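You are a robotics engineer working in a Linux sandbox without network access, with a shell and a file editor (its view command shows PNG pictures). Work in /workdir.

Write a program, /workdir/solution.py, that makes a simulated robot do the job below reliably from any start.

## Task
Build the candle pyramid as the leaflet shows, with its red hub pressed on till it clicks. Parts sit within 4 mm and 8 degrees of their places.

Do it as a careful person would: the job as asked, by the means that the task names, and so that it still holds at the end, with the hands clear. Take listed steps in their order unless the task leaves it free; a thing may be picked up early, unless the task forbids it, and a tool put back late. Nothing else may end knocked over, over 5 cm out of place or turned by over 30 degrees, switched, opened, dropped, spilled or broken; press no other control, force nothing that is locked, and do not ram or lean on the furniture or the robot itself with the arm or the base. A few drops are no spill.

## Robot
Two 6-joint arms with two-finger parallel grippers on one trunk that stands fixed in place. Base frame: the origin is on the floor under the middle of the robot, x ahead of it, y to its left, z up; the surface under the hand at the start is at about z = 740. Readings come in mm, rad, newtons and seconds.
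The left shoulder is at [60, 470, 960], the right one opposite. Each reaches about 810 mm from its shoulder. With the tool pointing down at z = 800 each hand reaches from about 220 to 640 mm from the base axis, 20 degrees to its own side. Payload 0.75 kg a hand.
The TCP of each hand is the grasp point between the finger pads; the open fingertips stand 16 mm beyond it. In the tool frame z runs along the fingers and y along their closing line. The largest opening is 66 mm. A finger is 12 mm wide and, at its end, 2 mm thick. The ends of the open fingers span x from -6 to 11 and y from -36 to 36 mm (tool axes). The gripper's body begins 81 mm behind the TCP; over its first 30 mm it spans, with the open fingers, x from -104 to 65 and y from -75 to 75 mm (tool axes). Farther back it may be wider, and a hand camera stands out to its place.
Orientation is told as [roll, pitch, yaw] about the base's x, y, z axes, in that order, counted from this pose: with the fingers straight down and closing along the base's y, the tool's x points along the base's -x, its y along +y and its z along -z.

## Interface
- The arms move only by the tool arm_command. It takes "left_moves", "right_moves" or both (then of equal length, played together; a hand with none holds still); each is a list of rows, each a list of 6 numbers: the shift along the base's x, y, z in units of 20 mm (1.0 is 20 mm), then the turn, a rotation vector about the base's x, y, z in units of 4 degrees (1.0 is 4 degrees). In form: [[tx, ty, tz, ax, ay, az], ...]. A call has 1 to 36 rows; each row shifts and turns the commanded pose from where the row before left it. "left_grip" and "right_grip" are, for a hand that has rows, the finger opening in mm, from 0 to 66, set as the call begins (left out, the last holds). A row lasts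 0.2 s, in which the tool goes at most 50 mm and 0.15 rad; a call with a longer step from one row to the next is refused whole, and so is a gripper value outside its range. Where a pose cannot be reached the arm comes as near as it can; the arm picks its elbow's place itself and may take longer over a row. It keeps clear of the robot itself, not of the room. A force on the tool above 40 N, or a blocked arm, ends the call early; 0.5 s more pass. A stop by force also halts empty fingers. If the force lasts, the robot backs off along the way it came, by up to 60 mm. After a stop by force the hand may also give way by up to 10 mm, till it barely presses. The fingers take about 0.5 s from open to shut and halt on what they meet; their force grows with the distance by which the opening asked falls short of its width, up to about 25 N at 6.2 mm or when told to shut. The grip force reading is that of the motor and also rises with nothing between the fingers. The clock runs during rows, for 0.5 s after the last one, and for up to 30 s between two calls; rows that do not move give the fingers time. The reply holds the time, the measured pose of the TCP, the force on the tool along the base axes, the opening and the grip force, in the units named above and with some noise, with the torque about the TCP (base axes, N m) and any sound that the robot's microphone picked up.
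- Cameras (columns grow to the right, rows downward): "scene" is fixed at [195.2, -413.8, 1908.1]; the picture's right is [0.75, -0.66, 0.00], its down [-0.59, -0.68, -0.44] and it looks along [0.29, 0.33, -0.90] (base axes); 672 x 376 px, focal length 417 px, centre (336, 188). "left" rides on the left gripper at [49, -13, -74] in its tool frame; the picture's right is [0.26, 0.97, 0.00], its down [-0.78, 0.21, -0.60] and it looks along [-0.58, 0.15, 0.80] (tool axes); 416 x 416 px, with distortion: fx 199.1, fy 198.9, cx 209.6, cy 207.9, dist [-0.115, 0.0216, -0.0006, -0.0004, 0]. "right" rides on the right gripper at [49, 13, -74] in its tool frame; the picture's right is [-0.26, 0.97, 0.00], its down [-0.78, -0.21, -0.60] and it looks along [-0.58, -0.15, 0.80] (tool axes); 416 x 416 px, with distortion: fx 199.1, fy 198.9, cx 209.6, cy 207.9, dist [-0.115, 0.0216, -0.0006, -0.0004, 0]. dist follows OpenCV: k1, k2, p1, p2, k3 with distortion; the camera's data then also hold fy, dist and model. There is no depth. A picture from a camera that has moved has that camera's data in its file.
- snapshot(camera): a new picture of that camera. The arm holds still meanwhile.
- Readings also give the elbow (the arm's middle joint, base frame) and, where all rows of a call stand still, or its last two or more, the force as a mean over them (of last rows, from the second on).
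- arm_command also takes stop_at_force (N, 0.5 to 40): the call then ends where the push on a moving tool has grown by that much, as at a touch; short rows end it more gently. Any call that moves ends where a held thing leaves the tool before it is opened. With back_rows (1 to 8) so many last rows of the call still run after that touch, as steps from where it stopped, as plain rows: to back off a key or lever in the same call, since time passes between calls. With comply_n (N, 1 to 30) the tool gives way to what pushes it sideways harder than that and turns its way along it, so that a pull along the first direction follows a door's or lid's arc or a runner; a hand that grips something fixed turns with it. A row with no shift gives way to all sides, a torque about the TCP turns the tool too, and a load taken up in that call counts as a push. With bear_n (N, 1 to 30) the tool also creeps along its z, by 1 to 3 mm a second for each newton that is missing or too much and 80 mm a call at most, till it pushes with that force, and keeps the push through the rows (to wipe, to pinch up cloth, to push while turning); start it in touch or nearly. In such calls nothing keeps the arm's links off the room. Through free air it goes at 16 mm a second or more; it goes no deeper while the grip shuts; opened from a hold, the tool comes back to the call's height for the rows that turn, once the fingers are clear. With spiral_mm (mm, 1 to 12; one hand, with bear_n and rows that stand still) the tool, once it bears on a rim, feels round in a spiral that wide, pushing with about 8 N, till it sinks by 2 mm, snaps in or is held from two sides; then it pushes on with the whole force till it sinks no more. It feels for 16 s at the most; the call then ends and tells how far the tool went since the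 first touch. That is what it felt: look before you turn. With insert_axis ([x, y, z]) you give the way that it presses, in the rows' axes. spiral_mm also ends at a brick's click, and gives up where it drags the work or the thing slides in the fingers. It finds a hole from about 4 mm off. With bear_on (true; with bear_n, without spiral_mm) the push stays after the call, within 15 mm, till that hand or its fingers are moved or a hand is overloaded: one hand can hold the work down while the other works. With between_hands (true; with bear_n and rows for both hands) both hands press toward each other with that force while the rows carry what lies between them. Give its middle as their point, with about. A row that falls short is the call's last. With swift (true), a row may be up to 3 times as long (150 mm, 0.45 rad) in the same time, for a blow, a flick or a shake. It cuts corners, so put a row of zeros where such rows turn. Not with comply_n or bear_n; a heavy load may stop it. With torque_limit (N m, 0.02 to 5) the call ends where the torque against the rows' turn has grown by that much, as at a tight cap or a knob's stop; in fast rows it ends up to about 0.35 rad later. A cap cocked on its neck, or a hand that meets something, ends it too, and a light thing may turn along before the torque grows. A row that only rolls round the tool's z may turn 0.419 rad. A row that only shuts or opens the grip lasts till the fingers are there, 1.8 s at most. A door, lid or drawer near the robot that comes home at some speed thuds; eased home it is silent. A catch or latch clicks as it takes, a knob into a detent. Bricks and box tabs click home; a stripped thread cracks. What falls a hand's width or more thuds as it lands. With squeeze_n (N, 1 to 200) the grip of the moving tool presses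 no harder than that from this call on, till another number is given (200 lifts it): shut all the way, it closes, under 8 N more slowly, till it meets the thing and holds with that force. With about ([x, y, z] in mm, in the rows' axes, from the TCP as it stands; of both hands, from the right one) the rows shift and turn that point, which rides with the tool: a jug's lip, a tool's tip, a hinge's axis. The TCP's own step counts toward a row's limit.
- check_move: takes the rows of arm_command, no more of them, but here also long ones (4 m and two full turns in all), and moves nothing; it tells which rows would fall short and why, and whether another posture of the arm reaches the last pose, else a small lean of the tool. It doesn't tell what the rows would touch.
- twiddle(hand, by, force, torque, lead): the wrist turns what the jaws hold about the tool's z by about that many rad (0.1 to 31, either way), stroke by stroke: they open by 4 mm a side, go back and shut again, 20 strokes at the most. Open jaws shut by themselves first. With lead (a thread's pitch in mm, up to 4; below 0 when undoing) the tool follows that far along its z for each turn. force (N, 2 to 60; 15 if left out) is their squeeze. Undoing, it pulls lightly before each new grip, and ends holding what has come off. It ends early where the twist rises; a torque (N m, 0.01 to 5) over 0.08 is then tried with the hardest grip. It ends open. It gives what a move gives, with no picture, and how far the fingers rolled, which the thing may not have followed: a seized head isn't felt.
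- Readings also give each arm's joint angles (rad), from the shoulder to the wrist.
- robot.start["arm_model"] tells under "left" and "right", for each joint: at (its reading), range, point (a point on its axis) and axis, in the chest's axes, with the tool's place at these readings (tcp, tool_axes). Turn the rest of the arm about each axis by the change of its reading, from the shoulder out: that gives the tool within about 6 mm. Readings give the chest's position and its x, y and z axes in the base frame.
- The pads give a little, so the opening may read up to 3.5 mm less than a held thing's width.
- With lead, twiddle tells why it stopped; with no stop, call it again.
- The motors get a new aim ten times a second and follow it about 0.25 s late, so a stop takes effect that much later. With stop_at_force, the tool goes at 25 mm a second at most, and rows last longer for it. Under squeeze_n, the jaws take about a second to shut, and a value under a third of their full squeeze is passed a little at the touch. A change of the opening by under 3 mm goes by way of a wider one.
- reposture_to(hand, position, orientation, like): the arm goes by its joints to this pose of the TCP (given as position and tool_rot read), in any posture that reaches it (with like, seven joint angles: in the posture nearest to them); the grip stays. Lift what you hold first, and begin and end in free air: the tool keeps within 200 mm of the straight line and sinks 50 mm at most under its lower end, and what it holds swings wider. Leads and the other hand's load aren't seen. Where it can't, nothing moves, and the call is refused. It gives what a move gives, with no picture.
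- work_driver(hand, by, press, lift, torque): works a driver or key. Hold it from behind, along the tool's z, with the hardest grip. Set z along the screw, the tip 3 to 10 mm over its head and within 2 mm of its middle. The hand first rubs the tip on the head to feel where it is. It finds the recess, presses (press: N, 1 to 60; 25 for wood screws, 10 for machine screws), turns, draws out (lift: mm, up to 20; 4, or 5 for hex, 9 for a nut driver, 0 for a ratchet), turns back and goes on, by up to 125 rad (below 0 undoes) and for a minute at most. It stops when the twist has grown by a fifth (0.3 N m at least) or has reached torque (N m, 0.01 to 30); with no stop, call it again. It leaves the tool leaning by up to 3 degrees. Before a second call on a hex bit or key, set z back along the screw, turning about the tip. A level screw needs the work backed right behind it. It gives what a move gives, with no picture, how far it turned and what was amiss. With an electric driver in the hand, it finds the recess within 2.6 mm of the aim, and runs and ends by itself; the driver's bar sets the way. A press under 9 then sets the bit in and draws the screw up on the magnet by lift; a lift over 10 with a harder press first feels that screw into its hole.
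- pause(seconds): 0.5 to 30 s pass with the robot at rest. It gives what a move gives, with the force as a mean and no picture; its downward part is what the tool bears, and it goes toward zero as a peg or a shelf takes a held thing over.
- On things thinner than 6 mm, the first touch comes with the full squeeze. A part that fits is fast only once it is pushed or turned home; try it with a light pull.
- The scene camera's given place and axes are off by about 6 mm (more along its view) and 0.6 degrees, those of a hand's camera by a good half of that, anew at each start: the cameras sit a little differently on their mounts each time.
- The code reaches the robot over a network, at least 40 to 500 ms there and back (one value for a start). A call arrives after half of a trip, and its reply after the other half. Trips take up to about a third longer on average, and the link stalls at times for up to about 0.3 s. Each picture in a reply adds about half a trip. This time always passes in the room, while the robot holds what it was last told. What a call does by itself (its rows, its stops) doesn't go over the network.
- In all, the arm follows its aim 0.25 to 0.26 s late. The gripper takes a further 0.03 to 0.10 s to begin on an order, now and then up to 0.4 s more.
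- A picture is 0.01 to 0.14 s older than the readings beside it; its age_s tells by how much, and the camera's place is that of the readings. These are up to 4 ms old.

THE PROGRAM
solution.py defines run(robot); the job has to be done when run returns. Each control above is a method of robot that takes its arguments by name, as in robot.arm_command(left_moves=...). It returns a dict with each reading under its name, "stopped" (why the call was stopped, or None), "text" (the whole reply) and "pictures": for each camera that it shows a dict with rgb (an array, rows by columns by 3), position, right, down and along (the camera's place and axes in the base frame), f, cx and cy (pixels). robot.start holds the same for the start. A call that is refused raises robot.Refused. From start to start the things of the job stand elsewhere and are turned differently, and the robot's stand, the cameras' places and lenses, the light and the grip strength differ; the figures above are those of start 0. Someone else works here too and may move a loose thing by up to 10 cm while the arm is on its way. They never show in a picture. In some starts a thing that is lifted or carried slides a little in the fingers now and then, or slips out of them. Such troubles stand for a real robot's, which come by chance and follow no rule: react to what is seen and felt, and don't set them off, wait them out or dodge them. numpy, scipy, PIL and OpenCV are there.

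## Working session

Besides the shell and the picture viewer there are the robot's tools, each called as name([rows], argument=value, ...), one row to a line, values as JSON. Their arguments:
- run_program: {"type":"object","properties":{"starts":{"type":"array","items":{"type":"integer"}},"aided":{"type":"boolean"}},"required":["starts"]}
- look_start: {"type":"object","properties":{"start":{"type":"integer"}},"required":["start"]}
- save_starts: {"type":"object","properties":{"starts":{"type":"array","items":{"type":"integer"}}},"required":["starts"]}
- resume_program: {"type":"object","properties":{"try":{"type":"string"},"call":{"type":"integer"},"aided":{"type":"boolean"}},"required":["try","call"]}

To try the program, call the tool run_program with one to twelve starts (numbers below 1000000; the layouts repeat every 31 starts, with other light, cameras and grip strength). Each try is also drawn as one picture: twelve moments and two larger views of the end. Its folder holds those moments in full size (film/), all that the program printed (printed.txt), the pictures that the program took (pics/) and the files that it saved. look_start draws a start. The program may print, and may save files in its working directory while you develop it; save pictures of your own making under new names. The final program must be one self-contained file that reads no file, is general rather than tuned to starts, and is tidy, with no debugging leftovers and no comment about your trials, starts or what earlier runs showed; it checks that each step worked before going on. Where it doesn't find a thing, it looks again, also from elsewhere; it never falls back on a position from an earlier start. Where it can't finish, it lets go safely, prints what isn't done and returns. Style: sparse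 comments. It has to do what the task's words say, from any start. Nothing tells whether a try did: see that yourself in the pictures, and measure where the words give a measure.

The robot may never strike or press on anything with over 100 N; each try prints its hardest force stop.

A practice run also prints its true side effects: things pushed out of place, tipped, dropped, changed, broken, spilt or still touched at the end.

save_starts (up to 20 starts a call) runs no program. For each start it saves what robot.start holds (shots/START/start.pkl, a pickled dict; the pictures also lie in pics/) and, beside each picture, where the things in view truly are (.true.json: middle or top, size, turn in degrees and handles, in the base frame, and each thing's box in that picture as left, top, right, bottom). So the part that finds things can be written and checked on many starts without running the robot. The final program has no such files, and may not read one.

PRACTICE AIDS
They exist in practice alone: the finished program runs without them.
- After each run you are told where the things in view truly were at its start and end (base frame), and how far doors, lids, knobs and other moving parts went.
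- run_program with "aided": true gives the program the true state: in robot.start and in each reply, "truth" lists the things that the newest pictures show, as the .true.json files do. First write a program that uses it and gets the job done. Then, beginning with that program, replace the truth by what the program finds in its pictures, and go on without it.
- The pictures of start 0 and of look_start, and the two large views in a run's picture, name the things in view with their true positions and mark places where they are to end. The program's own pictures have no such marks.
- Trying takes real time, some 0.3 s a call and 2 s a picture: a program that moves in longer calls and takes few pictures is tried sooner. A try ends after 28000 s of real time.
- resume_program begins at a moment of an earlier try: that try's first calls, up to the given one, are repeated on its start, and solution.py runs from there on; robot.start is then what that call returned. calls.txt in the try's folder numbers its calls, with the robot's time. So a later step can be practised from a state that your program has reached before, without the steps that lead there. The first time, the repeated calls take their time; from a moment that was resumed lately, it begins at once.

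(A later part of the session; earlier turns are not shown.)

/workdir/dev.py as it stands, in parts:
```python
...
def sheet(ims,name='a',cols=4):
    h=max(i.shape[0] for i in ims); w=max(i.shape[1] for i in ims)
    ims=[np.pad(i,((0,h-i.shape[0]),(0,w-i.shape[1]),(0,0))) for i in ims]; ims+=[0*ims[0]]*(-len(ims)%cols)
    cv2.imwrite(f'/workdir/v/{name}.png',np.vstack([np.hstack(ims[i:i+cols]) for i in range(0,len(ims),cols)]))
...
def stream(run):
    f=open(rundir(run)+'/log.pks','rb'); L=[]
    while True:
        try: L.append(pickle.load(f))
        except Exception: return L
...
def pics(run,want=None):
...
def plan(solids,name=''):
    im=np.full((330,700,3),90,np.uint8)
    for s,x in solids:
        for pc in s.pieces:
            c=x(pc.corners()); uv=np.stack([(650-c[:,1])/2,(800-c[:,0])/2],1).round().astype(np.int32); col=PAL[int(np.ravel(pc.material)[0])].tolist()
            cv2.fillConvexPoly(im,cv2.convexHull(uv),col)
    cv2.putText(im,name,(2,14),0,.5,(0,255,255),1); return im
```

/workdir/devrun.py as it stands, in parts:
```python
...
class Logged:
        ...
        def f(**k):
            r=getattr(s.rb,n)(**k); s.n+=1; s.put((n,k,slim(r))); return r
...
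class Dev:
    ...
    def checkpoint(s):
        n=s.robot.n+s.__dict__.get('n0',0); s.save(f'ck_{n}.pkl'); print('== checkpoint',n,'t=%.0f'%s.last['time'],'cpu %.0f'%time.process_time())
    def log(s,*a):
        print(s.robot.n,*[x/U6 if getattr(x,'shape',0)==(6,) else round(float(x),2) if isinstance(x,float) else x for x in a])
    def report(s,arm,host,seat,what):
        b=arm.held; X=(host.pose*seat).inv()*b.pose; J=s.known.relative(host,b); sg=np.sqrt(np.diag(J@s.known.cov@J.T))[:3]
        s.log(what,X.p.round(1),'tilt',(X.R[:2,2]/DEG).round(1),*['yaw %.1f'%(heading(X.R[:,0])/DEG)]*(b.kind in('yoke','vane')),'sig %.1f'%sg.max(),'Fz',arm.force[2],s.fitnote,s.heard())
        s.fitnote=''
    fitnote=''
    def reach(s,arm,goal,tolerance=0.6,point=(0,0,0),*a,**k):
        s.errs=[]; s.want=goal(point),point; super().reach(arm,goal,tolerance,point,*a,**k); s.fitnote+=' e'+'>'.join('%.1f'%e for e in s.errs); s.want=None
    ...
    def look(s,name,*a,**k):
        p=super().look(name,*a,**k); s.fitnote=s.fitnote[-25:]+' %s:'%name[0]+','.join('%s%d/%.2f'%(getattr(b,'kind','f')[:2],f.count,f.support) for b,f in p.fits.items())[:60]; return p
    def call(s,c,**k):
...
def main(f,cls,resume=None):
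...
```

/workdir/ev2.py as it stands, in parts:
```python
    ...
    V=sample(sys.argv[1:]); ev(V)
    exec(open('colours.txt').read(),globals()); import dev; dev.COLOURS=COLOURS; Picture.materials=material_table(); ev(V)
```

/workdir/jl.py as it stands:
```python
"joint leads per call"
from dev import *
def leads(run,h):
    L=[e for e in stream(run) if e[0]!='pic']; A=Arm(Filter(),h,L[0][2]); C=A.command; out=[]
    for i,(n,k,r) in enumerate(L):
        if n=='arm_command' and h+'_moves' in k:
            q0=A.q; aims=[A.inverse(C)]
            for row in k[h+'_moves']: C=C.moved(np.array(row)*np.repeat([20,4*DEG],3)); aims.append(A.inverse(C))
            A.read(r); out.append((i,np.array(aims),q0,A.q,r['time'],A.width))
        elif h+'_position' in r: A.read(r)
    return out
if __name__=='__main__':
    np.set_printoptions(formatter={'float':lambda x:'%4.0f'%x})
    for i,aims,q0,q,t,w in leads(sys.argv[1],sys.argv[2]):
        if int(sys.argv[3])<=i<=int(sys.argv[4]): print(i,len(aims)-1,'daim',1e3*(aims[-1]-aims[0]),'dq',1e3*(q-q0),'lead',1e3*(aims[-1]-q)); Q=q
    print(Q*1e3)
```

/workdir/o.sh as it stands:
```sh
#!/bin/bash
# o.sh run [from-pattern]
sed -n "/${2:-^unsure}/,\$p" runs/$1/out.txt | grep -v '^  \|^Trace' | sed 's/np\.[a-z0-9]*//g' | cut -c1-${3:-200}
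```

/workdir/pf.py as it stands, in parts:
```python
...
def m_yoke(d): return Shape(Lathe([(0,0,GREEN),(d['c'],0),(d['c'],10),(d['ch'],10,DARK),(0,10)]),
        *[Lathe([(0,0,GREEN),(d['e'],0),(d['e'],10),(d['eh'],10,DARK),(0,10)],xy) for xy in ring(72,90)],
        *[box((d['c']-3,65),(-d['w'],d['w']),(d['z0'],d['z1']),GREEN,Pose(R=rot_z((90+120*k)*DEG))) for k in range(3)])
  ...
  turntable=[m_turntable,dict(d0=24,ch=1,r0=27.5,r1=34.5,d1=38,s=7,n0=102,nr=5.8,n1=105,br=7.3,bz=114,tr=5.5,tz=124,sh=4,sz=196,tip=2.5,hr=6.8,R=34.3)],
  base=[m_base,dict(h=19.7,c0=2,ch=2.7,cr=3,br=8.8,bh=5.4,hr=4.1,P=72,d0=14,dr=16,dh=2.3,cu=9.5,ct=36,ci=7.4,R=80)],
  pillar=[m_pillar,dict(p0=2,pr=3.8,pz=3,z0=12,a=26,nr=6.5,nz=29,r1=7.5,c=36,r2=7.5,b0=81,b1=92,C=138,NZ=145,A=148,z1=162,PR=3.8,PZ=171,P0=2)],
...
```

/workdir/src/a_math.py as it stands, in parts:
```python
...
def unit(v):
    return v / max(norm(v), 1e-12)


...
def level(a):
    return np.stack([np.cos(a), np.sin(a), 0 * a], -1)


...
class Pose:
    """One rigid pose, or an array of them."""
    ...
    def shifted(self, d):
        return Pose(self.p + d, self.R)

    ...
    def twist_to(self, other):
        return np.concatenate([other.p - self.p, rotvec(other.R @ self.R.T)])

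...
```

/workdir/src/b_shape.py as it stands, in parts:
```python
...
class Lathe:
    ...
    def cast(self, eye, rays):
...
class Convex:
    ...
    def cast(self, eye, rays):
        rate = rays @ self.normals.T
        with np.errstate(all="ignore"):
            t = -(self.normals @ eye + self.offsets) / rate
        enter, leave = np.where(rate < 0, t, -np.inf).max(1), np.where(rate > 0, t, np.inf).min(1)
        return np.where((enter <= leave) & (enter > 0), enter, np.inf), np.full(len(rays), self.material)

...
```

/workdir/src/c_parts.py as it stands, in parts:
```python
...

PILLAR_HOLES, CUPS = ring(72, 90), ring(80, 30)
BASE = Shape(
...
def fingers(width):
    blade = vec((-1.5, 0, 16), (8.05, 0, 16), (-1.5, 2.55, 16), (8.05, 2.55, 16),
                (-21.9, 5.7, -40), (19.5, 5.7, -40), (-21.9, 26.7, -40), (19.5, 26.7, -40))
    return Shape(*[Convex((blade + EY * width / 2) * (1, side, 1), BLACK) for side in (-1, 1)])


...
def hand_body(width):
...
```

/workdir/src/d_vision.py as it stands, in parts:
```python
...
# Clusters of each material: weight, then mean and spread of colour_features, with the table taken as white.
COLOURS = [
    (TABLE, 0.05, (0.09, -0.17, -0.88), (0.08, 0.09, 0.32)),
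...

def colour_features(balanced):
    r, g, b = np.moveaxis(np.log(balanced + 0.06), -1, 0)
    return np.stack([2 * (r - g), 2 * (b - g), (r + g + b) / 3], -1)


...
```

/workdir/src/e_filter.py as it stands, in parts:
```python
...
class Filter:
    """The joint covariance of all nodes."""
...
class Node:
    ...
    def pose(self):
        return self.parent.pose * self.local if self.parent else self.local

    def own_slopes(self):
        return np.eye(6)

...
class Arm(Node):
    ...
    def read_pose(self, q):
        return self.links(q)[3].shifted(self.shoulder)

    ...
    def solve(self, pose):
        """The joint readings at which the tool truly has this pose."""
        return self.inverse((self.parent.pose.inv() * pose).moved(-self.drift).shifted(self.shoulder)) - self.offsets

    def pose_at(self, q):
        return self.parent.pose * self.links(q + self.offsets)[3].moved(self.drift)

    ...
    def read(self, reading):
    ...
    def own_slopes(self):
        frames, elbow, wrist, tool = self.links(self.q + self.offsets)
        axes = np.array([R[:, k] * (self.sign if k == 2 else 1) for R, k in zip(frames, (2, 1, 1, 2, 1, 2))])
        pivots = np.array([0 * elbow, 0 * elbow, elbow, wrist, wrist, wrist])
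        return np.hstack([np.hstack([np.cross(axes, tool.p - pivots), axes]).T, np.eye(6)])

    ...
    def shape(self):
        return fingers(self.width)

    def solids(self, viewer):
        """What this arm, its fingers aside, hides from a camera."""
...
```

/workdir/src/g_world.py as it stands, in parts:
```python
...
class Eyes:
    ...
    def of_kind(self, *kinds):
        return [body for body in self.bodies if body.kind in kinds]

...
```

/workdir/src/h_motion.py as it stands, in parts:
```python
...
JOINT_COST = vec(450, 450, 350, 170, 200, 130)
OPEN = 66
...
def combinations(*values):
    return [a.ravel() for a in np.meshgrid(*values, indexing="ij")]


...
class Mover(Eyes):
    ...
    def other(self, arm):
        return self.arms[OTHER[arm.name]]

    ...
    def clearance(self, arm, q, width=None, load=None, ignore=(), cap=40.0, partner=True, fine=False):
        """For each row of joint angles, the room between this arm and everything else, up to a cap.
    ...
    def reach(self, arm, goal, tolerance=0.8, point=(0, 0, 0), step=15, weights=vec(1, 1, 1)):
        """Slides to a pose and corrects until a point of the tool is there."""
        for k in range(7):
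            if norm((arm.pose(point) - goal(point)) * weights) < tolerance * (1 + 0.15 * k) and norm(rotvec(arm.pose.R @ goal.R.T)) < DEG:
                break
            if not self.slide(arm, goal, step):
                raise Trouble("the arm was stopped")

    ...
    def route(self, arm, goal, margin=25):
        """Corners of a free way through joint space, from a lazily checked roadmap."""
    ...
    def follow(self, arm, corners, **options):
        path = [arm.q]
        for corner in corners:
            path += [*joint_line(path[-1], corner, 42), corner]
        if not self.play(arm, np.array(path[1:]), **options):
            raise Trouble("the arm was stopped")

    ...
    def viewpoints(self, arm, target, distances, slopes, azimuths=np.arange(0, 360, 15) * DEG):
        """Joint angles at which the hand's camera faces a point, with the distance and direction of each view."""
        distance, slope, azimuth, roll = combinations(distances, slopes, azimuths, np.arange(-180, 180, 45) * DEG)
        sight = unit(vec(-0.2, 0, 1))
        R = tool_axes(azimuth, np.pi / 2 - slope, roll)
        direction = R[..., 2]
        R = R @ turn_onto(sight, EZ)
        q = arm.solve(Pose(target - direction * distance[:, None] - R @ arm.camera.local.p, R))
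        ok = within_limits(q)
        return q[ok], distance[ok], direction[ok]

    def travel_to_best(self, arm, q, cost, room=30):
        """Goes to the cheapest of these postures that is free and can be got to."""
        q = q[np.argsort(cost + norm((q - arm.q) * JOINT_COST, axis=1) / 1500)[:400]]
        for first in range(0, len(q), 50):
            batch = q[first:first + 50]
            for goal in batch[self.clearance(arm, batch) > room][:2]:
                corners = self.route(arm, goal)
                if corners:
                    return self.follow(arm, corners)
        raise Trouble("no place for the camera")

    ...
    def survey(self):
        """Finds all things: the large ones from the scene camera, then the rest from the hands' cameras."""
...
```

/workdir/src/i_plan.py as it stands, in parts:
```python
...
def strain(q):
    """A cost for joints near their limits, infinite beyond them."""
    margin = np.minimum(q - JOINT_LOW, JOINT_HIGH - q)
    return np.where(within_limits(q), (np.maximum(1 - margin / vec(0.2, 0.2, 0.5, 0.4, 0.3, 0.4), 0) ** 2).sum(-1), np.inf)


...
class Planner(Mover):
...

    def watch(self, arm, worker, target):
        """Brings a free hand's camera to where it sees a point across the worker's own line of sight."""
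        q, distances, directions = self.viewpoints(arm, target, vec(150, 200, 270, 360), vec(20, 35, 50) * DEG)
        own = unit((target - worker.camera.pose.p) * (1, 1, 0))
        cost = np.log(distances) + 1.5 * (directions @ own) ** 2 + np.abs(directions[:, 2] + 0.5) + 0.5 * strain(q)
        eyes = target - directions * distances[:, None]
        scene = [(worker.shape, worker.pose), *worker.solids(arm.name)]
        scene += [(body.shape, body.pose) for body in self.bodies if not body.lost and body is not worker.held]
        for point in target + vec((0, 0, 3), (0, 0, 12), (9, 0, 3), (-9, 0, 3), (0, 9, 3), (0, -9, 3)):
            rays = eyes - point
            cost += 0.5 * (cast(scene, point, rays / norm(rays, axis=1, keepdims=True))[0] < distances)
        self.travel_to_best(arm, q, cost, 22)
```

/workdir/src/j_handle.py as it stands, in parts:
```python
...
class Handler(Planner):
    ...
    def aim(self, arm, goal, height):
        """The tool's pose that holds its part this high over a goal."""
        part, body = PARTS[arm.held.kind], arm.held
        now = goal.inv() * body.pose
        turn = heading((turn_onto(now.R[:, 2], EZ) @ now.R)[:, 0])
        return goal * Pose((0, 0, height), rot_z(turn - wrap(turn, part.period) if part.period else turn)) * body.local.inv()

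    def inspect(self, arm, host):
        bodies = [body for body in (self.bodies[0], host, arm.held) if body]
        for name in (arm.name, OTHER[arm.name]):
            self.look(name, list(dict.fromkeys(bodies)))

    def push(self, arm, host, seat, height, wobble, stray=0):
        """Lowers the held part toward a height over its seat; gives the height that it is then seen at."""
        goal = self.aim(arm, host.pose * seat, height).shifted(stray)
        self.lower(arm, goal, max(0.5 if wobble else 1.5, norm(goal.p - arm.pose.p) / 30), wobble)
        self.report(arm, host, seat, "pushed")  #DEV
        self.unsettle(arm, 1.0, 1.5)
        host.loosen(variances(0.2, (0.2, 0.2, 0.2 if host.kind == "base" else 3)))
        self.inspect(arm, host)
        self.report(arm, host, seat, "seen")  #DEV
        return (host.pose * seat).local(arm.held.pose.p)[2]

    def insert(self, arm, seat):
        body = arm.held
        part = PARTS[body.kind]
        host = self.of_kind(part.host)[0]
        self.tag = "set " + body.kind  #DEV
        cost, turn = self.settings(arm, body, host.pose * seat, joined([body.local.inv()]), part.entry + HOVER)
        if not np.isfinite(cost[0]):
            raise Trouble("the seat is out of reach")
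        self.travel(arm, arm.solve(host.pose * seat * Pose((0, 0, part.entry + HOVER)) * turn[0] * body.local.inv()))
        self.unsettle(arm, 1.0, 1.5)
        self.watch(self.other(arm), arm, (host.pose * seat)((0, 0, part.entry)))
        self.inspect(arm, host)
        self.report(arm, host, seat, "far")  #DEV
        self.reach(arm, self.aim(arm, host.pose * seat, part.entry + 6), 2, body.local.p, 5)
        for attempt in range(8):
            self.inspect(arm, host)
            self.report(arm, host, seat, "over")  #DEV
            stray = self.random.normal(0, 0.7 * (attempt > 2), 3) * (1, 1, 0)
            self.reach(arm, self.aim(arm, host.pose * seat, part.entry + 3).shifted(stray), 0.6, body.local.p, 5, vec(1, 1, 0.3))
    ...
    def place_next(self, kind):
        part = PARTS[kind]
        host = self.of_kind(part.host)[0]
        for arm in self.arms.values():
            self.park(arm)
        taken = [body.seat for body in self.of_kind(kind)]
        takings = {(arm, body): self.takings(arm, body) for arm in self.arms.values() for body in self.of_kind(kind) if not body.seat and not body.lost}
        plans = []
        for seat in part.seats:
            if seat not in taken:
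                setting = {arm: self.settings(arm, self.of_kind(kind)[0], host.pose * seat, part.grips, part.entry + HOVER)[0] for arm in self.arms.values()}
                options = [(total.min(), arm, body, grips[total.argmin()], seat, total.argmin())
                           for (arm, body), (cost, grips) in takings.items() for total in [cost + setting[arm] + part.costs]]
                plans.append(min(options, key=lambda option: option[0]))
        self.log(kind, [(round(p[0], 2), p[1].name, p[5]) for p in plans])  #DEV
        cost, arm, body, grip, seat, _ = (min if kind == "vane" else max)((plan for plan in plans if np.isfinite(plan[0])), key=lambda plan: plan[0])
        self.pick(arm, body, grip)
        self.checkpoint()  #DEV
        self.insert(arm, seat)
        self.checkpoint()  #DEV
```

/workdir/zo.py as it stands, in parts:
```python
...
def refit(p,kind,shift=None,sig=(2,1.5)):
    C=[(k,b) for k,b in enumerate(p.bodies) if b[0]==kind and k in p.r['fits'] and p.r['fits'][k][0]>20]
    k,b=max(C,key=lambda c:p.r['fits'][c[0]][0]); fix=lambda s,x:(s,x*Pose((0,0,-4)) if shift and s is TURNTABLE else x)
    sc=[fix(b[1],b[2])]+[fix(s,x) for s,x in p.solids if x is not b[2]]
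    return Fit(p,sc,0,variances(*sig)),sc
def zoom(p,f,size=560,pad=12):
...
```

```bash
cd /workdir; python - <<'E'
import re
p='src/d_vision.py'; s=open(p).read()
i=s.index('COLOURS = ['); j=s.index('\n\ndef colour_features')
c=open('colours.txt').read().replace('-0.00,','0.00,'); c=''.join(l for l in c.splitlines(True) if not l.startswith('    (TABLE, 0.01'))
s=s[:i]+c+s[j:]
open(p,'w').write(s)
p='src/i_plan.py'; s=open(p).read()
i=s.index('    def watch(self')
s=s[:i]+'''    def watch(self, arm, target, points, distance=150, across=None):
        """Brings a free hand's camera to where it sees most of these points, if need be across another line of sight."""
        q, distances, directions = self.viewpoints(arm, target, distance * vec(1, 1.3, 1.8, 2.4), vec(20, 35, 50) * DEG)
        cost = np.log(distances) + np.abs(directions[:, 2] + 0.5) + 0.5 * strain(q)
        if across is not None:
            cost += 1.5 * (directions @ unit(across * (1, 1, 0))) ** 2
        worker = self.other(arm)
        scene = [(worker.shape, worker.pose), *worker.solids(arm.name)]
        scene += [(body.shape, body.pose) for body in self.bodies if not body.lost and body is not worker.held]
        cameras = arm.pose_at(q) * arm.camera.local
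        for point in points:
            rays = cameras.p - point
            local = (cameras.inv() * Pose(point)).p
            hidden = np.abs(local[:, :2]).max(1) > 0.95 * local[:, 2]
            hidden |= cast(scene, point, rays / norm(rays, axis=1, keepdims=True))[0] < distances
            own = [(shape, arm.camera.local.inv()) for shape in (fingers(OPEN - 6), hand_body(OPEN))]
            hidden |= cast(own, np.zeros(3), local / norm(local, axis=1, keepdims=True))[1] >= 0
            cost += 4 / len(points) * hidden
        self.travel_to_best(arm, q, cost, 22)
'''
open(p,'w').write(s)
p='src/h_motion.py'; s=open(p).read()
s=s.replace('''        q = q[np.argsort(cost + norm((q - arm.q) * JOINT_COST, axis=1) / 1500)[:400]]
        for first in range(0, len(q), 50):
            batch = q[first:first + 50]
            for goal in batch[self.clearance(arm, batch) > room][:2]:
                corners = self.route(arm, goal)
                if corners:
                    return self.follow(arm, corners)''','''        q = q[np.argsort(cost + norm((q - arm.q) * JOINT_COST, axis=1) / 1500)[:600]]
        for first in range(0, len(q), 50):
            batch = q[first:first + 50]
            for goal in batch[self.clearance(arm, batch, OPEN) > room][:2]:
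                corners = self.route(arm, goal)
                if corners:
                    return self.follow(arm, corners, **{arm.name + "_grip": OPEN})''')
s=s.replace('''        distance, slope, azimuth, roll = combinations(distances, slopes, azimuths, np.arange(-180, 180, 45) * DEG)
        sight = unit(vec(-0.2, 0, 1))''','''        distance, slope, azimuth, roll = combinations(distances, slopes, azimuths, np.arange(-180, 180, 30) * DEG)
        sight = unit(vec(-0.22, 0, 1))''')
open(p,'w').write(s)
p='src/j_handle.py'; s=open(p).read()
s=s.replace('''        self.watch(self.other(arm), arm, (host.pose * seat)((0, 0, part.entry)))''','''        target = (host.pose * seat)((0, 0, part.entry))
        skin = body.pose(body.shape.skin)
        near = np.exp(-norm(skin - target, axis=1) / (100 if body.kind == "yoke" else 30))
        points = [*self.random.choice(skin, 8, p=near / near.sum()), *target + 9 * level(np.arange(4) * np.pi / 2) + 3 * EZ]
        self.watch(self.other(arm), target, points, 220 if body.kind == "yoke" else 150, target - arm.camera.pose.p)''')
s=s.replace('''        bodies = [body for body in (self.bodies[0], host, arm.held) if body]
''','''        bodies = [self.bodies[0], host, arm.held] + [body for body in self.bodies if body.seat and arm.held.kind in ("yoke", "hub", "vane") and body.kind in ("turntable", "pillar", "yoke")]
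''')
s=s.replace('''        cost, arm, body, grip, seat, _ = (min''','''        if not any(np.isfinite(plan[0]) for plan in plans):  #DEV
            return  #DEV
        cost, arm, body, grip, seat, _ = (min''')
s=s.replace('''        self.inspect(arm, host)
        self.report(arm, host, seat, "far")  #DEV
''','''        self.inspect(arm, host)
        self.report(arm, host, seat, "far")  #DEV
        if body.kind == "yoke":
            shaft = self.of_kind("turntable")[0]
            for height in (215, 213, 196):
                self.log("shaft", [(b.kind, (host.pose.inv() * b.pose)((0, 0, 208 if b is shaft else 174)).round(1)) for b in self.of_kind("turntable", "pillar")])  #DEV
                goal = self.aim(arm, host.pose * seat, part.entry)
                self.reach(arm, goal.shifted(shaft.pose((0, 0, height)) - (goal * body.local).p), 1, body.local.p, 5, vec(1, 1, 0.3))
                self.inspect(arm, host)
                self.report(arm, host, seat, "thread")  #DEV
            part.entry = 12
            self.reach(arm, self.aim(arm, host.pose * seat, part.entry + 9), 2, body.local.p, 3)
''')
open(p,'w').write(s)
p='devrun.py'; s=open(p).read()
s=s.replace("s.fitnote=s.fitnote[-25:]+' %s:'%name[0]+','.join('%s%d/%.2f'%(getattr(b,'kind','f')[:2],f.count,f.support) for b,f in p.fits.items())[:60]","s.fitnote=s.fitnote[-45:]+' %s:'%name[0].upper()+','.join('%s%d/%d'%(getattr(b,'kind','f')[:2],f.count,f.support*100) for b,f in p.fits.items() if f.count)[:60]")
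s=s.replace("def reach(s,arm,goal,tolerance=0.6","def reach(s,arm,goal,tolerance=0.8")
open(p,'w').write(s)
E
cat > solution.py <<'E'
import sys; sys.path.insert(0,'/workdir')
from devrun import *
def job(M):
    M.survey(); M.checkpoint()
    for kind in ['turntable']+['pillar']*3+['yoke']+['candle']+['hub']+['vane']*2: M.place_next(kind)
run=main(job,Handler)
E
cat lay.txt | head -40 | cut -c1-150
```

```text
--- 0 cam [ 195. -414. 1908.] f 417.4 L [394.1, 265.3, 1005.1] R [343.2, -76.7, 972.4] sh [60.0, 470.0, 0.0] [0.0, -0.0, 960.2]
   tree (380,163,772 y-178 t0) (345,297,772 y-118 t0) (291,75,772 y111 t0)
   base (484,4,760 y-85 t0)
   candle (323,427,782 y-94 t0) (320,382,782 y-94 t0) (316,337,782 y-94 t0)
   vane (579,436,747 y-12 t36) (508,365,765 y0 t2) (404,346,747 y79 t36) (508,265,765 y0 t2)
   yoke (366,-220,745 y-88 t0)
   pillar (504,-216,841 y-76 t0) (514,-260,841 y-76 t0) (525,-303,841 y-76 t0)
   turntable (579,-512,835 y41 t25)
--- 1 cam [ 263. -247. 1968.] f 475.5 L [314.2, 163.4, 1084.1] R [332.6, -117.6, 1037.5] sh [60.0, 470.0, 0.0] [-0.0, -0.1, 959.9]
   tree (426,103,772 y-95 t0) (465,467,772 y-122 t0) (669,97,772 y8 t0)
   base (501,-103,760 y-88 t0)
   candle (345,272,782 y-87 t0) (348,227,782 y-87 t0) (350,182,782 y-87 t0)
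   vane (423,370,747 y-106 t36) (654,314,747 y46 t36) (558,215,765 y0 t2) (558,165,765 y0 t2)
   yoke (396,-342,745 y-96 t0)
   pillar (614,-334,841 y-108 t0) (601,-377,841 y-108 t0) (587,-420,841 y-108 t0)
   turntable (526,-612,835 y169 t25)
--- 2 cam [ 159.  -99. 1982.] f 355.9 L [356.5, 218.4, 1023.8] R [323.0, -142.5, 1041.3] sh [60.0, 470.0, 0.0] [-0.1, 0.2, 960.0]
   tree (332,262,772 y38 t0) (240,22,772 y70 t0) (238,432,772 y-64 t0)
   base (409,-51,760 y177 t0)
   candle (239,307,782 y-85 t0) (244,262,782 y-85 t0) (248,217,782 y-85 t0)
   vane (523,428,747 y93 t36) (346,437,747 y94 t36) (483,259,765 y-3 t2) (481,209,765 y-3 t2)
   yoke (335,-269,745 y-175 t0)
   pillar (488,-278,841 y-88 t0) (489,-323,841 y-88 t0) (490,-368,841 y-88 t0)
   turntable (607,-449,835 y32 t25)
--- 3 cam [-138.  517. 1663.] f 406.2 L [433.7, 374.9, 1023.7] R [283.3, -55.9, 1036.5] sh [60.0, 470.0, 0.0] [-0.0, -0.1, 960.0]
   tree (238,12,751 y-83 t103) (562,247,772 y144 t0) (243,493,751 y132 t103)
   base (403,3,760 y97 t0)
   candle (197,360,782 y-90 t0) (197,315,782 y-90 t0) (197,270,782 y-90 t0)
   vane (409,424,765 y0 t2) (420,534,747 y-165 t36) (409,324,765 y0 t2) (275,252,747 y-85 t36)
   yoke (276,-264,745 y-78 t0)
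   pillar (434,-175,841 y-91 t0) (433,-220,841 y-91 t0) (432,-265,841 y-91 t0)
   turntable (544,-250,844 y-53 t0)
--- 4 cam [ 122. -430. 1883.] f 409.6 L [352.4, 13.9, 970.7] R [409.6, -343.0, 1045.0] sh [60.0, 470.0, 0.0] [0.2, -0.0, 959.9]
   tree (310,286,772 y73 t0) (278,-268,772 y-30 t0) (400,-53,772 y25 t0)
   base (468,-200,760 y-90 t0)
   candle (299,132,782 y-95 t0) (295,87,782 y-95 t0) (291,42,782 y-95 t0)
   vane (411,320,747 y21 t36) (686,187,747 y59 t36) (600,83,747 y-5 t36) (385,66,747 y61 t36)
   yoke (376,-446,745 y119 t0)
   pillar (546,-362,841 y-85 t0) (550,-407,841 y-85 t0) (553,-452,841 y-85 t0)
   turntable (485,-661,844 y-109 t0)
```

run_program(starts=[0,1,5], aided=true)

```text
start 0: the program ran to its end; ended at 237 s after 110 calls; force stops 0; side effects: py pillar0 is still touched; picture: runs/023_start0/film.png
truly, at the start (base frame, mm): pyramid base middle [484.0, 4.0, 760.0], turned -85.0 degrees; turntable middle [579.0, -512.0, 835.0], turned 41.0 degrees; little fir tree middle [380.0, 163.0, 772.0], turned -178.0 degrees; pyramid candle middle [323.0, 427.0, 782.0], turned -94.0 degrees; little fir tree middle [345.0, 297.0, 772.0], turned -118.0 degrees; pyramid candle middle [320.0, 382.0, 782.0], turned -94.0 degrees; little fir tree middle [291.0, 75.0, 772.0], turned 111.0 degrees; pyramid candle middle [316.0, 337.0, 782.0], turned -94.0 degrees; turned pillar middle [504.0, -216.0, 841.0], turned -76.0 degrees; turned pillar middle [514.0, -260.0, 841.0], turned -76.0 degrees; turned pillar middle [525.0, -303.0, 841.0], turned -76.0 degrees; three-armed yoke middle [366.0, -220.0, 745.0], turned -88.0 degrees; pyramid vane middle [579.0, 436.0, 747.0], turned -12.0 degrees; pyramid vane middle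 [508.0, 365.0, 765.0], turned 0.0 degrees; pyramid vane middle [404.0, 346.0, 747.0], turned 79.0 degrees; pyramid vane middle [508.0, 265.0, 765.0], turned 0.0 degrees
truly, at the end (base frame, mm): pyramid base middle [484.0, 4.0, 760.0], turned -85.0 degrees; turntable middle [484.0, 4.0, 864.0], turned 97.0 degrees; little fir tree middle [380.0, 163.0, 772.0], turned -178.0 degrees; pyramid candle middle [323.0, 427.0, 782.0], turned -94.0 degrees; little fir tree middle [345.0, 297.0, 772.0], turned -118.0 degrees; pyramid candle middle [320.0, 382.0, 782.0], turned -94.0 degrees; little fir tree middle [291.0, 75.0, 772.0], turned 111.0 degrees; pyramid candle middle [316.0, 337.0, 782.0], turned -94.0 degrees; turned pillar middle [502.0, -217.0, 878.0], turned -76.0 degrees; turned pillar middle [514.0, -260.0, 841.0], turned -76.0 degrees; turned pillar middle [524.0, -304.0, 841.0], turned -76.0 degrees; three-armed yoke middle [366.0, -220.0, 745.0], turned -88.0 degrees; pyramid vane middle [579.0, 436.0, 747.0], turned -12.0 degrees; pyramid vane middle [508.0, 365.0, 765.0], turned 0.0 degrees; pyramid vane middle [404.0, 346.0, 747.0], turned 79.0 degrees; pyramid vane middle [508.0, 265.0, 765.0], turned 0.0 degrees
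dir/src/h_motion.py", line 174, in travel
    raise Trouble("no free way")
dev.Trouble: no free way

start 1: the program ran to its end; ended at 309 s after 147 calls; force stops 0; side effects: py pillar1 is still touched; picture: runs/023_start1/film.png
truly, at the start (base frame, mm): pyramid base middle [501.0, -103.0, 760.0], turned -88.0 degrees; turntable middle [526.0, -612.0, 835.0], turned 169.0 degrees; little fir tree middle [426.0, 103.0, 772.0], turned -95.0 degrees; pyramid candle middle [345.0, 272.0, 782.0], turned -87.0 degrees; little fir tree middle [465.0, 467.0, 772.0], turned -122.0 degrees; pyramid candle middle [348.0, 227.0, 782.0], turned -87.0 degrees; little fir tree middle [669.0, 97.0, 772.0], turned 8.0 degrees; pyramid candle middle [350.0, 182.0, 782.0], turned -87.0 degrees; turned pillar middle [614.0, -334.0, 841.0], turned -108.0 degrees; turned pillar middle [601.0, -377.0, 841.0], turned -108.0 degrees; turned pillar middle [587.0, -420.0, 841.0], turned -108.0 degrees; three-armed yoke middle [396.0, -342.0, 745.0], turned -96.0 degrees; pyramid vane middle [423.0, 370.0, 747.0], turned -106.0 degrees; pyramid vane middle [654.0, 314.0, 747.0], turned 46.0 degrees; pyramid vane middle [558.0, 215.0, 765.0], turned 0.0 degrees; pyramid vane middle [558.0, 165.0, 765.0], turned 0.0 degrees
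truly, at the end (base frame, mm): pyramid base middle [502.0, -103.0, 760.0], turned -88.0 degrees; turntable middle [502.0, -102.0, 864.0], turned 155.0 degrees; little fir tree middle [426.0, 103.0, 772.0], turned -95.0 degrees; pyramid candle middle [345.0, 272.0, 782.0], turned -87.0 degrees; little fir tree middle [465.0, 467.0, 772.0], turned -122.0 degrees; pyramid candle middle [348.0, 227.0, 782.0], turned -87.0 degrees; little fir tree middle [669.0, 97.0, 772.0], turned 8.0 degrees; pyramid candle middle [350.0, 182.0, 782.0], turned -87.0 degrees; turned pillar middle [613.0, -334.0, 841.0], turned -107.0 degrees; turned pillar middle [598.0, -374.0, 880.0], turned -105.0 degrees; turned pillar middle [572.0, -100.0, 835.0], turned -80.0 degrees; three-armed yoke middle [396.0, -342.0, 745.0], turned -96.0 degrees; pyramid vane middle [423.0, 370.0, 747.0], turned -106.0 degrees; pyramid vane middle [654.0, 314.0, 747.0], turned 46.0 degrees; pyramid vane middle [558.0, 215.0, 765.0], turned 0.0 degrees; pyramid vane middle [558.0, 165.0, 765.0], turned 0.0 degrees
dir/src/h_motion.py", line 174, in travel
    raise Trouble("no free way")
dev.Trouble: no free way

start 5: the program ran to its end; ended at 364 s after 189 calls; force stops 0; side effects: py pillar1 is still touched; picture: runs/023_start5/film.png
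truly, at the start (base frame, mm): pyramid base middle [409.0, -133.0, 760.0], turned -88.0 degrees; turntable middle [702.0, -449.0, 844.0], turned 121.0 degrees; little fir tree middle [245.0, -181.0, 772.0], turned -114.0 degrees; pyramid candle middle [235.0, 262.0, 782.0], turned -92.0 degrees; little fir tree middle [449.0, 360.0, 772.0], turned 12.0 degrees; pyramid candle middle [233.0, 217.0, 782.0], turned -92.0 degrees; little fir tree middle [582.0, 190.0, 772.0], turned 129.0 degrees; pyramid candle middle [232.0, 172.0, 782.0], turned -92.0 degrees; turned pillar middle [488.0, -340.0, 841.0], turned -90.0 degrees; turned pillar middle [488.0, -385.0, 841.0], turned -90.0 degrees; turned pillar middle [488.0, -430.0, 841.0], turned -90.0 degrees; three-armed yoke middle [306.0, -353.0, 745.0], turned 53.0 degrees; pyramid vane middle [531.0, 349.0, 747.0], turned -80.0 degrees; pyramid vane middle [330.0, 250.0, 747.0], turned 83.0 degrees; pyramid vane middle [458.0, 165.0, 765.0], turned 0.0 degrees; pyramid vane middle [535.0, 82.0, 747.0], turned -17.0 degrees
truly, at the end (base frame, mm): pyramid base middle [409.0, -133.0, 760.0], turned -88.0 degrees; turntable middle [409.0, -132.0, 864.0], turned 124.0 degrees; little fir tree middle [245.0, -181.0, 772.0], turned -114.0 degrees; pyramid candle middle [235.0, 262.0, 782.0], turned -92.0 degrees; little fir tree middle [449.0, 360.0, 772.0], turned 12.0 degrees; pyramid candle middle [233.0, 217.0, 782.0], turned -92.0 degrees; little fir tree middle [582.0, 190.0, 772.0], turned 129.0 degrees; pyramid candle middle [232.0, 172.0, 782.0], turned -92.0 degrees; turned pillar middle [489.0, -340.0, 841.0], turned -90.0 degrees; turned pillar middle [490.0, -384.0, 884.0], turned -89.0 degrees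; turned pillar middle [479.0, -129.0, 835.0], turned -37.0 degrees; three-armed yoke middle [306.0, -353.0, 745.0], turned 53.0 degrees; pyramid vane middle [531.0, 349.0, 747.0], turned -80.0 degrees; pyramid vane middle [330.0, 250.0, 747.0], turned 83.0 degrees; pyramid vane middle [458.0, 165.0, 765.0], turned 0.0 degrees; pyramid vane middle [535.0, 82.0, 747.0], turned -17.0 degrees
dir/src/h_motion.py", line 174, in travel
    raise Trouble("no free way")
dev.Trouble: no free way
```

```bash
cd /workdir; ./o.sh 023_start1 "checkpoint" 150; ./o.sh 023_start5 "pillar \[" 150 | tail -32;  ./o.sh 023_start0 "checkpoint" 150 | tail -6
```

```text
== checkpoint 23 t=74 cpu 22
25 turntable [((0.01), 'right', (0))]
31 at grip [ 0.19 -0.13  0.46  0.19 -0.24 -0.67]
33 closed 13.0 [-1.89  1.63  0.33  0.53  0.02 -0.37]
35 lifted 13.0 [-2.4   0.03  0.14  0.48 -0.48  0.72]
== checkpoint 35 t=99 cpu 24
40 far [-2.6 -5.  33.9] tilt [-0.6  0.6] sig 0.4 Fz -0.6 u380/84 R:f173/47,tu349/82 R:tu343/77,ba65/73 L:tu201/55,ba187/68 
45 over [ 0.1  1.1 26.3] tilt [0.3 0.2] sig 0.3 Fz -4.6  e3.0>3.9>1.7 R:tu341/79,ba75/74 L:tu217/58,ba165/84 
52 moved [-1.1  1.1 23.6] tilt [ 0.3 -0. ] sig 0.7 Fz 0.5  e2.6>4.1>2.8>3.0>1.9>1.4>1.6 
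53 pushed [-0.9 -0.6 14.8] tilt [0.1 0.1] sig 0.8 Fz 3.4  
55 seen [-0.9 -0.2 14.1] tilt [-0.   0.5] sig 0.3 Fz 3.4  R:tu342/79,ba100/78 L:tu232/57,ba152/79 
56 pushed [-0.3 -0.1 -0.5] tilt [-0.1  0.2] sig 0.5 Fz 4.6  
58 seen [ 0.1 -0.  -0.1] tilt [ 0.3 -0. ] sig 0.3 Fz 4.6  R:tu335/76,ba169/73 L:tu235/57,ba155/69 
63 sits [-0.33  0.04 -0.44] 0.34
== checkpoint 63 t=157 cpu 37
65 pillar [((0.03), 'right', (2)), ((0.01), 'right', (2)), ((0.01), 'right', (2))]
73 at grip [ 0.39  0.53  0.72  0.22  0.01 -0.97]
75 closed 14.3 [-1.18 -0.1   0.41  0.36  0.25 -1.45]
77 lifted 14.3 [ 0.12  0.22 -1.62 -0.11  1.37  0.12]
== checkpoint 77 t=192 cpu 39
81 far [-2.2 -2.7 25.2] tilt [-0.2 -0.2] sig 0.3 Fz 1.1 >0.7 R:pi305/65 R:pi272/63 R:pi278/67,ba82/82 L:pi54/85,ba237/75 
86 over [ 0.1 -0.6 16.6] tilt [0.  0.2] sig 0.3 Fz -2.7  e2.6>2.9>1.8 R:pi280/65,ba80/83 L:pi53/92,ba244/73 
93 moved [ 0.6  0.2 13.7] tilt [-0.2 -0.4] sig 0.7 Fz -2.7  e2.4>1.1>3.7>1.0>1.0>1.3>1.5 
94 pushed [-2.5  3.4 13.4] tilt [ 0.5 -1. ] sig 0.7 Fz 6.6  
96 seen [-0.9  3.5 12.8] tilt [-0.5 -0.4] sig 0.4 Fz 6.6  R:pi280/66,ba79/79 L:pi54/90,ba244/72 
99 over [-0.   4.3 14.7] tilt [-0.8 -0.8] sig 0.3 Fz -3.3  R:pi279/65,ba76/78 L:pi50/88,ba237/76 
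106 moved [-0.5  0.2 14.8] tilt [-0.3 -0.7] sig 0.7 Fz -2.3  e1.2>4.2>2.5>3.7>2.7>1.2>0.6 
107 pushed [-2.1  0.2 11.1] tilt [ 0.3 -0.4] sig 0.8 Fz 5.4  
109 seen [-0.6 -1.   9. ] tilt [-1.7 -0.2] sig 0.4 Fz 5.4  R:pi271/64,ba70/81 L:pi54/94,ba234/75 
110 pushed [-2.1  0.3  0.8] tilt [-0.1 -0.7] sig 0.6 Fz 3.6  
112 seen [ 0.  -0.6  1.9] tilt [-1.4 -0.5] sig 0.4 Fz 3.6  R:pi259/65,ba65/86 L:pi49/93,ba222/76 
113 pushed [-3.9  0.   1.5] tilt [ 0.6 -0.5] sig 0.5 Fz 8.4  
115 seen [-0.5 -0.6  1.3] tilt [-1.5  0.1] sig 0.4 Fz 8.4  R:pi236/63,ba63/80 L:pi50/90,ba223/74 
120 sits [-0.33 -1.22  1.01] 0.29
== checkpoint 120 t=259 cpu 46
122 pillar [((0.01), 'right', (2)), ((0.01), 'right', (2))]
136 at grip [-1.07  0.3  -0.95  0.21  0.38 -0.78]
145 closed 14.5 [ 1.52  0.58  2.27  0.4   0.08 -0.85]
147 lifted 14.5 [-0.12 -0.21 -1.8   0.16  1.2  -0.19]
== checkpoint 147 t=308 cpu 48
dev.Trouble: no free way
cpu 52.127811832 calls 147
104 at grip [ 0.06 -0.84  0.65  0.28  0.37 -0.77]
108 closed 14.8 [-0.93 -0.22  0.43  0.53  0.28 -0.92]
110 lifted 14.8 [ 4.74  0.38 -0.38  0.05  1.01  0.08]
== checkpoint 110 t=260 cpu 46
114 far [-3.7 -5.9 22.9] tilt [-0.3  0.3] sig 0.6 Fz 1.5 297/69 e1.0>0.3 R:pi254/43 R:pi185/47,ba83/77 L:pi100/41,ba202/72 
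123 over [-3.8  3.1 19.5] tilt [ 1.5 -0.8] sig 0.3 Fz 10.2 .8>3.5>4.2>4.8>4.9>4.5>3.4 R:pi186/47,ba74/75 L:pi91/48,ba192/78 
130 moved [-2.8  2.  18.5] tilt [1.4 0. ] sig 0.7 Fz 17.0  e5.8>5.5>5.5>6.8>6.5>5.2>4.9 
131 pushed [-2.4  2.2  6.9] tilt [1.4 0.1] sig 0.7 Fz 18.5  
133 seen [-5.2  2.8 10.5] tilt [ 1.3 -0.6] sig 0.4 Fz 18.5  R:pi184/61,ba83/72 L:pi87/82,ba186/80 
136 over [-5.8  2.2 11.9] tilt [ 2.3 -0.6] sig 0.3 Fz 3.6  R:pi190/70,ba82/73 L:pi81/82,ba188/80 
143 moved [-0.9  0.  11.4] tilt [ 0.1 -0.1] sig 0.7 Fz 9.6  e4.6>4.9>5.1>4.6>3.1>1.6>3.7 
144 pushed [-6.3  1.8 11.4] tilt [ 1.3 -0.1] sig 0.8 Fz 14.7  
146 seen [-4.7 -0.8 11.7] tilt [-0.1  2.2] sig 0.3 Fz 14.7  R:pi188/59,ba80/78 L:pi94/84,ba185/77 
149 over [-4.7 -1.4 11.8] tilt [0.2 2.2] sig 0.3 Fz -3.9  R:pi188/67,ba79/81 L:pi93/81,ba182/78 
153 moved [-0.4  0.6 15.1] tilt [-0.  -0.3] sig 0.6 Fz -1.7  e3.3>2.6>1.8>0.8 
154 pushed [-5.4  2.6 11.8] tilt [ 1.2 -0.1] sig 0.7 Fz 13.9  
156 seen [-4.6  1.1 11.6] tilt [0.6 0.5] sig 0.3 Fz 13.9  R:pi188/70,ba84/76 L:pi93/75,ba186/80 
159 over [-4.4  1.  12.8] tilt [ 0.3 -0.1] sig 0.3 Fz -5.1  R:pi188/71,ba76/76 L:pi90/84,ba190/80 
165 moved [ 0.2 -0.1 13.6] tilt [ 0.1 -0.1] sig 0.7 Fz -4.1  e5.4>3.3>5.4>1.4>2.9>1.7 
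166 pushed [ 0.1 -0.6  1.3] tilt [-0.2  0.1] sig 0.7 Fz 1.8  
168 seen [-0.8 -1.   1.5] tilt [-0.4 -0.6] sig 0.4 Fz 1.8  R:pi178/69,ba70/88 L:pi80/88,ba187/81 
169 pushed [-2.2 -0.7  0.3] tilt [ 0.3 -0.1] sig 0.5 Fz 9.3  
171 seen [-2.4 -1.4  0.8] tilt [-0.6 -0.2] sig 0.4 Fz 9.3  R:pi171/67,ba71/85 L:pi80/91,ba182/84 
176 sits [-2.68 -1.15  3.74] 2.11
== checkpoint 176 t=335 cpu 54
178 pillar [((0.01), 'right', (2)), ((0.01), 'right', (2))]
185 at grip [ 0.18 -0.12  0.77  0.33  0.46 -0.62]
187 closed 14.7 [-1.98 -1.25  0.26  0.28  0.42 -1.  ]
189 lifted 14.7 [ 0.    1.38 -1.72 -0.74  1.16  0.81]
== checkpoint 189 t=363 cpu 56
dev.Trouble: no free way
cpu 60.850918779 calls 189
105 at grip [ 0.72  0.14  0.8   0.01 -0.19 -0.4 ]
108 closed 14.6 [ 1.28 -0.03  0.52 -0.24 -0.3  -0.24]
110 lifted 14.6 [-0.52  0.66 -0.91 -0.17  0.17  0.37]
== checkpoint 110 t=237 cpu 41
dev.Trouble: no free way
cpu 46.387554086 calls 110
```

```bash
cd /workdir; cat > jl2.py <<'E'
from jl import *
np.set_printoptions(formatter={'float':lambda x:'%4.0f'%x})
run,h=sys.argv[1:3]; L=[e for e in stream(run) if e[0]!='pic']; A=Arm(Filter(),h,L[0][2]); lastl=None
for i,aims,q0,q,t,w in leads(run,h):
    A.q=q; e=A.read_pose(q).twist_to(A.read_pose(aims[-1])); J=A.own_slopes()[:3,:3]; l=np.linalg.solve(J,e[:3])
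    if int(sys.argv[3])<=i<=int(sys.argv[4]): print(i,len(aims)-1,'daim',1e3*(aims[-1]-aims[0]),'lead123',1e3*l,'moved',1e3*((aims[-1]-aims[0])[:3]-l+lastl),'wrist',1e3*(aims[-1]-q)[3:],'rot',1e3*e[3:]); Q=q
    lastl=l
print(Q*1e3)
E
python jl2.py 023_start1 right 36 53; python jl2.py 023_start1 right 82 107
```

```text
36 36 daim [1383  411 -917 -1864  681 2760] lead123 [  -0   -1  -28] moved [1389  389 -909] wrist [  -7   12   13] rot [  19  -24  -13]
37 1 daim [   0    0    0    0    0    0] lead123 [   0   -2  -27] moved [  -1    1   -0] wrist [  -5   12   13] rot [  21  -23  -14]
41 3 daim [ -20  -17   50   -7  -54   12] lead123 [  -4  -18  -15] moved [ -15   -1   38] wrist [  -5    5   11] rot [  26  -26  -14]
42 2 daim [   9   -4   -0    0    0    0] lead123 [   5  -21  -19] moved [  -0   -1    3] wrist [  -5    2   11] rot [  32  -31   -3]
43 2 daim [   3   -1  -17    0   -0    0] lead123 [   7  -23  -27] moved [   0    1   -9] wrist [  -7    2   11] rot [  39  -39    0]
46 2 daim [   1   23   21   -3   -8    0] lead123 [   6   -2  -21] moved [   2    2   14] wrist [  -8   14   11] rot [  11  -20   -5]
47 2 daim [   0  -20  -14   -0   -0    0] lead123 [   6  -17  -27] moved [   1   -6   -8] wrist [  -8   -0   11] rot [  34  -35    1]
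48 2 daim [   0   20   12   -0   -0    0] lead123 [   3    2  -17] moved [   3    2    2] wrist [  -8    7   11] rot [   9  -16   -5]
49 2 daim [  -9    1    0    0    0   -0] lead123 [  -6   -1  -21] moved [   0    4    4] wrist [  -8    7   11] rot [  13  -20  -14]
50 2 daim [  -2  -19  -13   -0    7    0] lead123 [  -5  -22  -28] moved [  -2    1   -6] wrist [  -8    7   11] rot [  35  -38  -14]
51 2 daim [   0   18   -3    0   -0    0] lead123 [  -3   -2  -30] moved [  -2   -1   -1] wrist [  -8    7   11] rot [  21  -27  -12]
52 2 daim [  10    1   -1   -0   -0    0] lead123 [   5   -5  -23] moved [   1    3   -8] wrist [  -5   10    7] rot [  17  -21   -3]
53 9 daim [  -0    9   30   -6  -30   12] lead123 [   4    3  -21] moved [   2    1   28] wrist [  -5    2   11] rot [  14  -16   -4]
[ 878  782 1110 -620 1185 1607]
82 3 daim [ -15   24  -19   13    9  -40] lead123 [   2    0  -32] moved [ -10   26  -22] wrist [   9   -4    4] rot [  19  -22   -9]
83 2 daim [   8  -16   16   -0    0    0] lead123 [  11  -18  -17] moved [  -0    1    1] wrist [   8   -1    6] rot [  21  -23    1]
84 2 daim [   2   -2    0    0    1   -0] lead123 [  11  -17  -21] moved [   2   -2    4] wrist [   3   -7    8] rot [  18  -30   -0]
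87 2 daim [ -10   24  -20    1    6  -16] lead123 [   3    3  -31] moved [  -2    4   -9] wrist [   9   -2   -4] rot [  18  -24   -1]
88 2 daim [   0    2   13    0    0   -0] lead123 [   2    3  -20] moved [   1    2    2] wrist [   4   -1   15] rot [  12   -3  -11]
89 2 daim [  -0    1   -0   -0    1    0] lead123 [   2    2  -26] moved [   0    2    6] wrist [   4  -10   15] rot [  13  -13  -16]
90 2 daim [  -1   -0  -16    0   -0    0] lead123 [   1   -1  -33] moved [  -0    2   -9] wrist [   4  -10   14] rot [  17  -22  -16]
91 2 daim [  -1  -18   -0   -5    1    0] lead123 [   0  -20  -27] moved [   0    1   -6] wrist [   2   -9   10] rot [  21  -38  -12]
92 2 daim [  -0   -1   12    0   -0   -0] lead123 [   1  -20  -16] moved [  -1   -1    1] wrist [   2   -5   10] rot [  17  -27  -10]
93 2 daim [   0   -0    1    0    1   -0] lead123 [   1  -22  -18] moved [  -0    1    2] wrist [   2   -3   10] rot [  19  -29   -8]
94 7 daim [  -3   43  -22   15    3  -26] lead123 [  -0   11  -25] moved [  -1   11  -14] wrist [   1   -8    8] rot [   6  -10  -11]
97 2 daim [  -1  -35  -15  -10   17   -0] lead123 [   2  -30  -27] moved [  -3    6  -14] wrist [   4   -5   13] rot [  27  -42  -12]
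100 3 daim [  -6    5   21   21   15  -27] lead123 [   2  -19  -18] moved [  -5   -6   12] wrist [  14  -11   -0] rot [  23  -30  -12]
101 2 daim [  -0   22  -13    0    1   -0] lead123 [   2    1  -23] moved [  -1    1   -7] wrist [  -2   -5   15] rot [   8  -12   -9]
102 2 daim [   0   -0   13    0    1    0] lead123 [   4   -3  -16] moved [  -1    4    6] wrist [   9   -6   14] rot [  14   -4  -14]
103 2 daim [   8  -20   -0   -5   -0    0] lead123 [  11  -24  -17] moved [   1    1    1] wrist [   4   -6   14] rot [  20  -28   -4]
104 2 daim [   1   -1  -12   -0    1    0] lead123 [  11  -25  -28] moved [   1   -1   -1] wrist [   7   -5   10] rot [  27  -39   -3]
105 2 daim [   0    0   -3    0    0    0] lead123 [  11  -24  -26] moved [   0   -0   -6] wrist [   7   -5   10] rot [  26  -36   -2]
106 2 daim [  -0    0    0    0    1    0] lead123 [   9  -25  -25] moved [   2    0   -1] wrist [   7   -4   10] rot [  26  -36   -4]
107 8 daim [ -11   47  -17   11   10  -25] lead123 [   0    9  -32] moved [  -2   13  -10] wrist [   4  -10    1] rot [  10  -22   -8]
[ 417  901 1110  962  901 -1536]
```

```bash
cd /workdir; sed -i 's/ring(72, 90), ring(80, 30)/ring(70, 90), ring(80, 30)/' src/c_parts.py; sed -i 's/ring(72,90)/ring(70,90)/; s/hr=4.1,P=72/hr=4.1,P=70/' pf.py; (python pf.py pillar 260 '023*' '022*' & python pf.py base 300 '023*' '021*'; wait); python pf.py yoke 330 '013*' '012*' '023*'; cat > t27.py <<'E'
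from zo import *
ims=[]
for a in sys.argv[1:]:
    run,i,kind=a.split(':'); p=pics(run,lambda j,r:j==int(i))[0]; ims.append(zoom(p,refit(p,kind)[0],480))
sheet(ims,cols=3)
E
rm -f v/a.png; python t27.py 023_start5:110:pillar 023_start5:114:pillar 023_start5:146:pillar 023_start1:77:pillar 023_start1:81:pillar 023_start1:65:pillar 2>&1 | tail -1
```

```text
pillar 40 views support 0.78 p0=2.6(0.21) pr=3.9(0.10) pz=2.6(0.34) z0=11.7(0.24) a=24.3(1.24) nr=8.0(0.05) nz=30.9(0.48) r1=7.1(0.02) c=35.0(0.40) r2=7.9(0.02) b0=80.3(0.17) b1=92.0(0.16) C=137.8(0.53) NZ=145.0(0.60) A=146.6(1.20) z1=161.4(0.14) PR=4.1(0.05) PZ=170.5(0.22) P0=2.2(0.12)
base 40 views support 0.77 h=20.3(0.20) c0=3.2(0.24) ch=5.8(0.09) cr=4.0(0.07) br=8.4(0.17) bh=4.2(0.47) hr=3.9(0.04) P=70.2(0.05) d0=15.3(0.09) dr=16.1(0.04) dh=1.7(0.09) cu=9.3(0.05) ct=36.4(0.20) ci=7.5(0.04) R=79.4(0.05)
yoke 31 views support 0.96 c=15.6(0.07) ch=6.8(0.07) e=11.8(0.05) eh=5.9(0.05) w=6.8(0.06) z0=0.6(0.17) z1=9.2(0.15)
IndexError: list index out of range
```

```bash
cd /workdir; python t27.py 023_start5:110:pillar 023_start5:114:pillar 023_start5:146:pillar 023_start1:77:pillar 023_start1:81:pillar 023_start5:114:base 2>&1 | tail -1
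```

```text
(no output)
```

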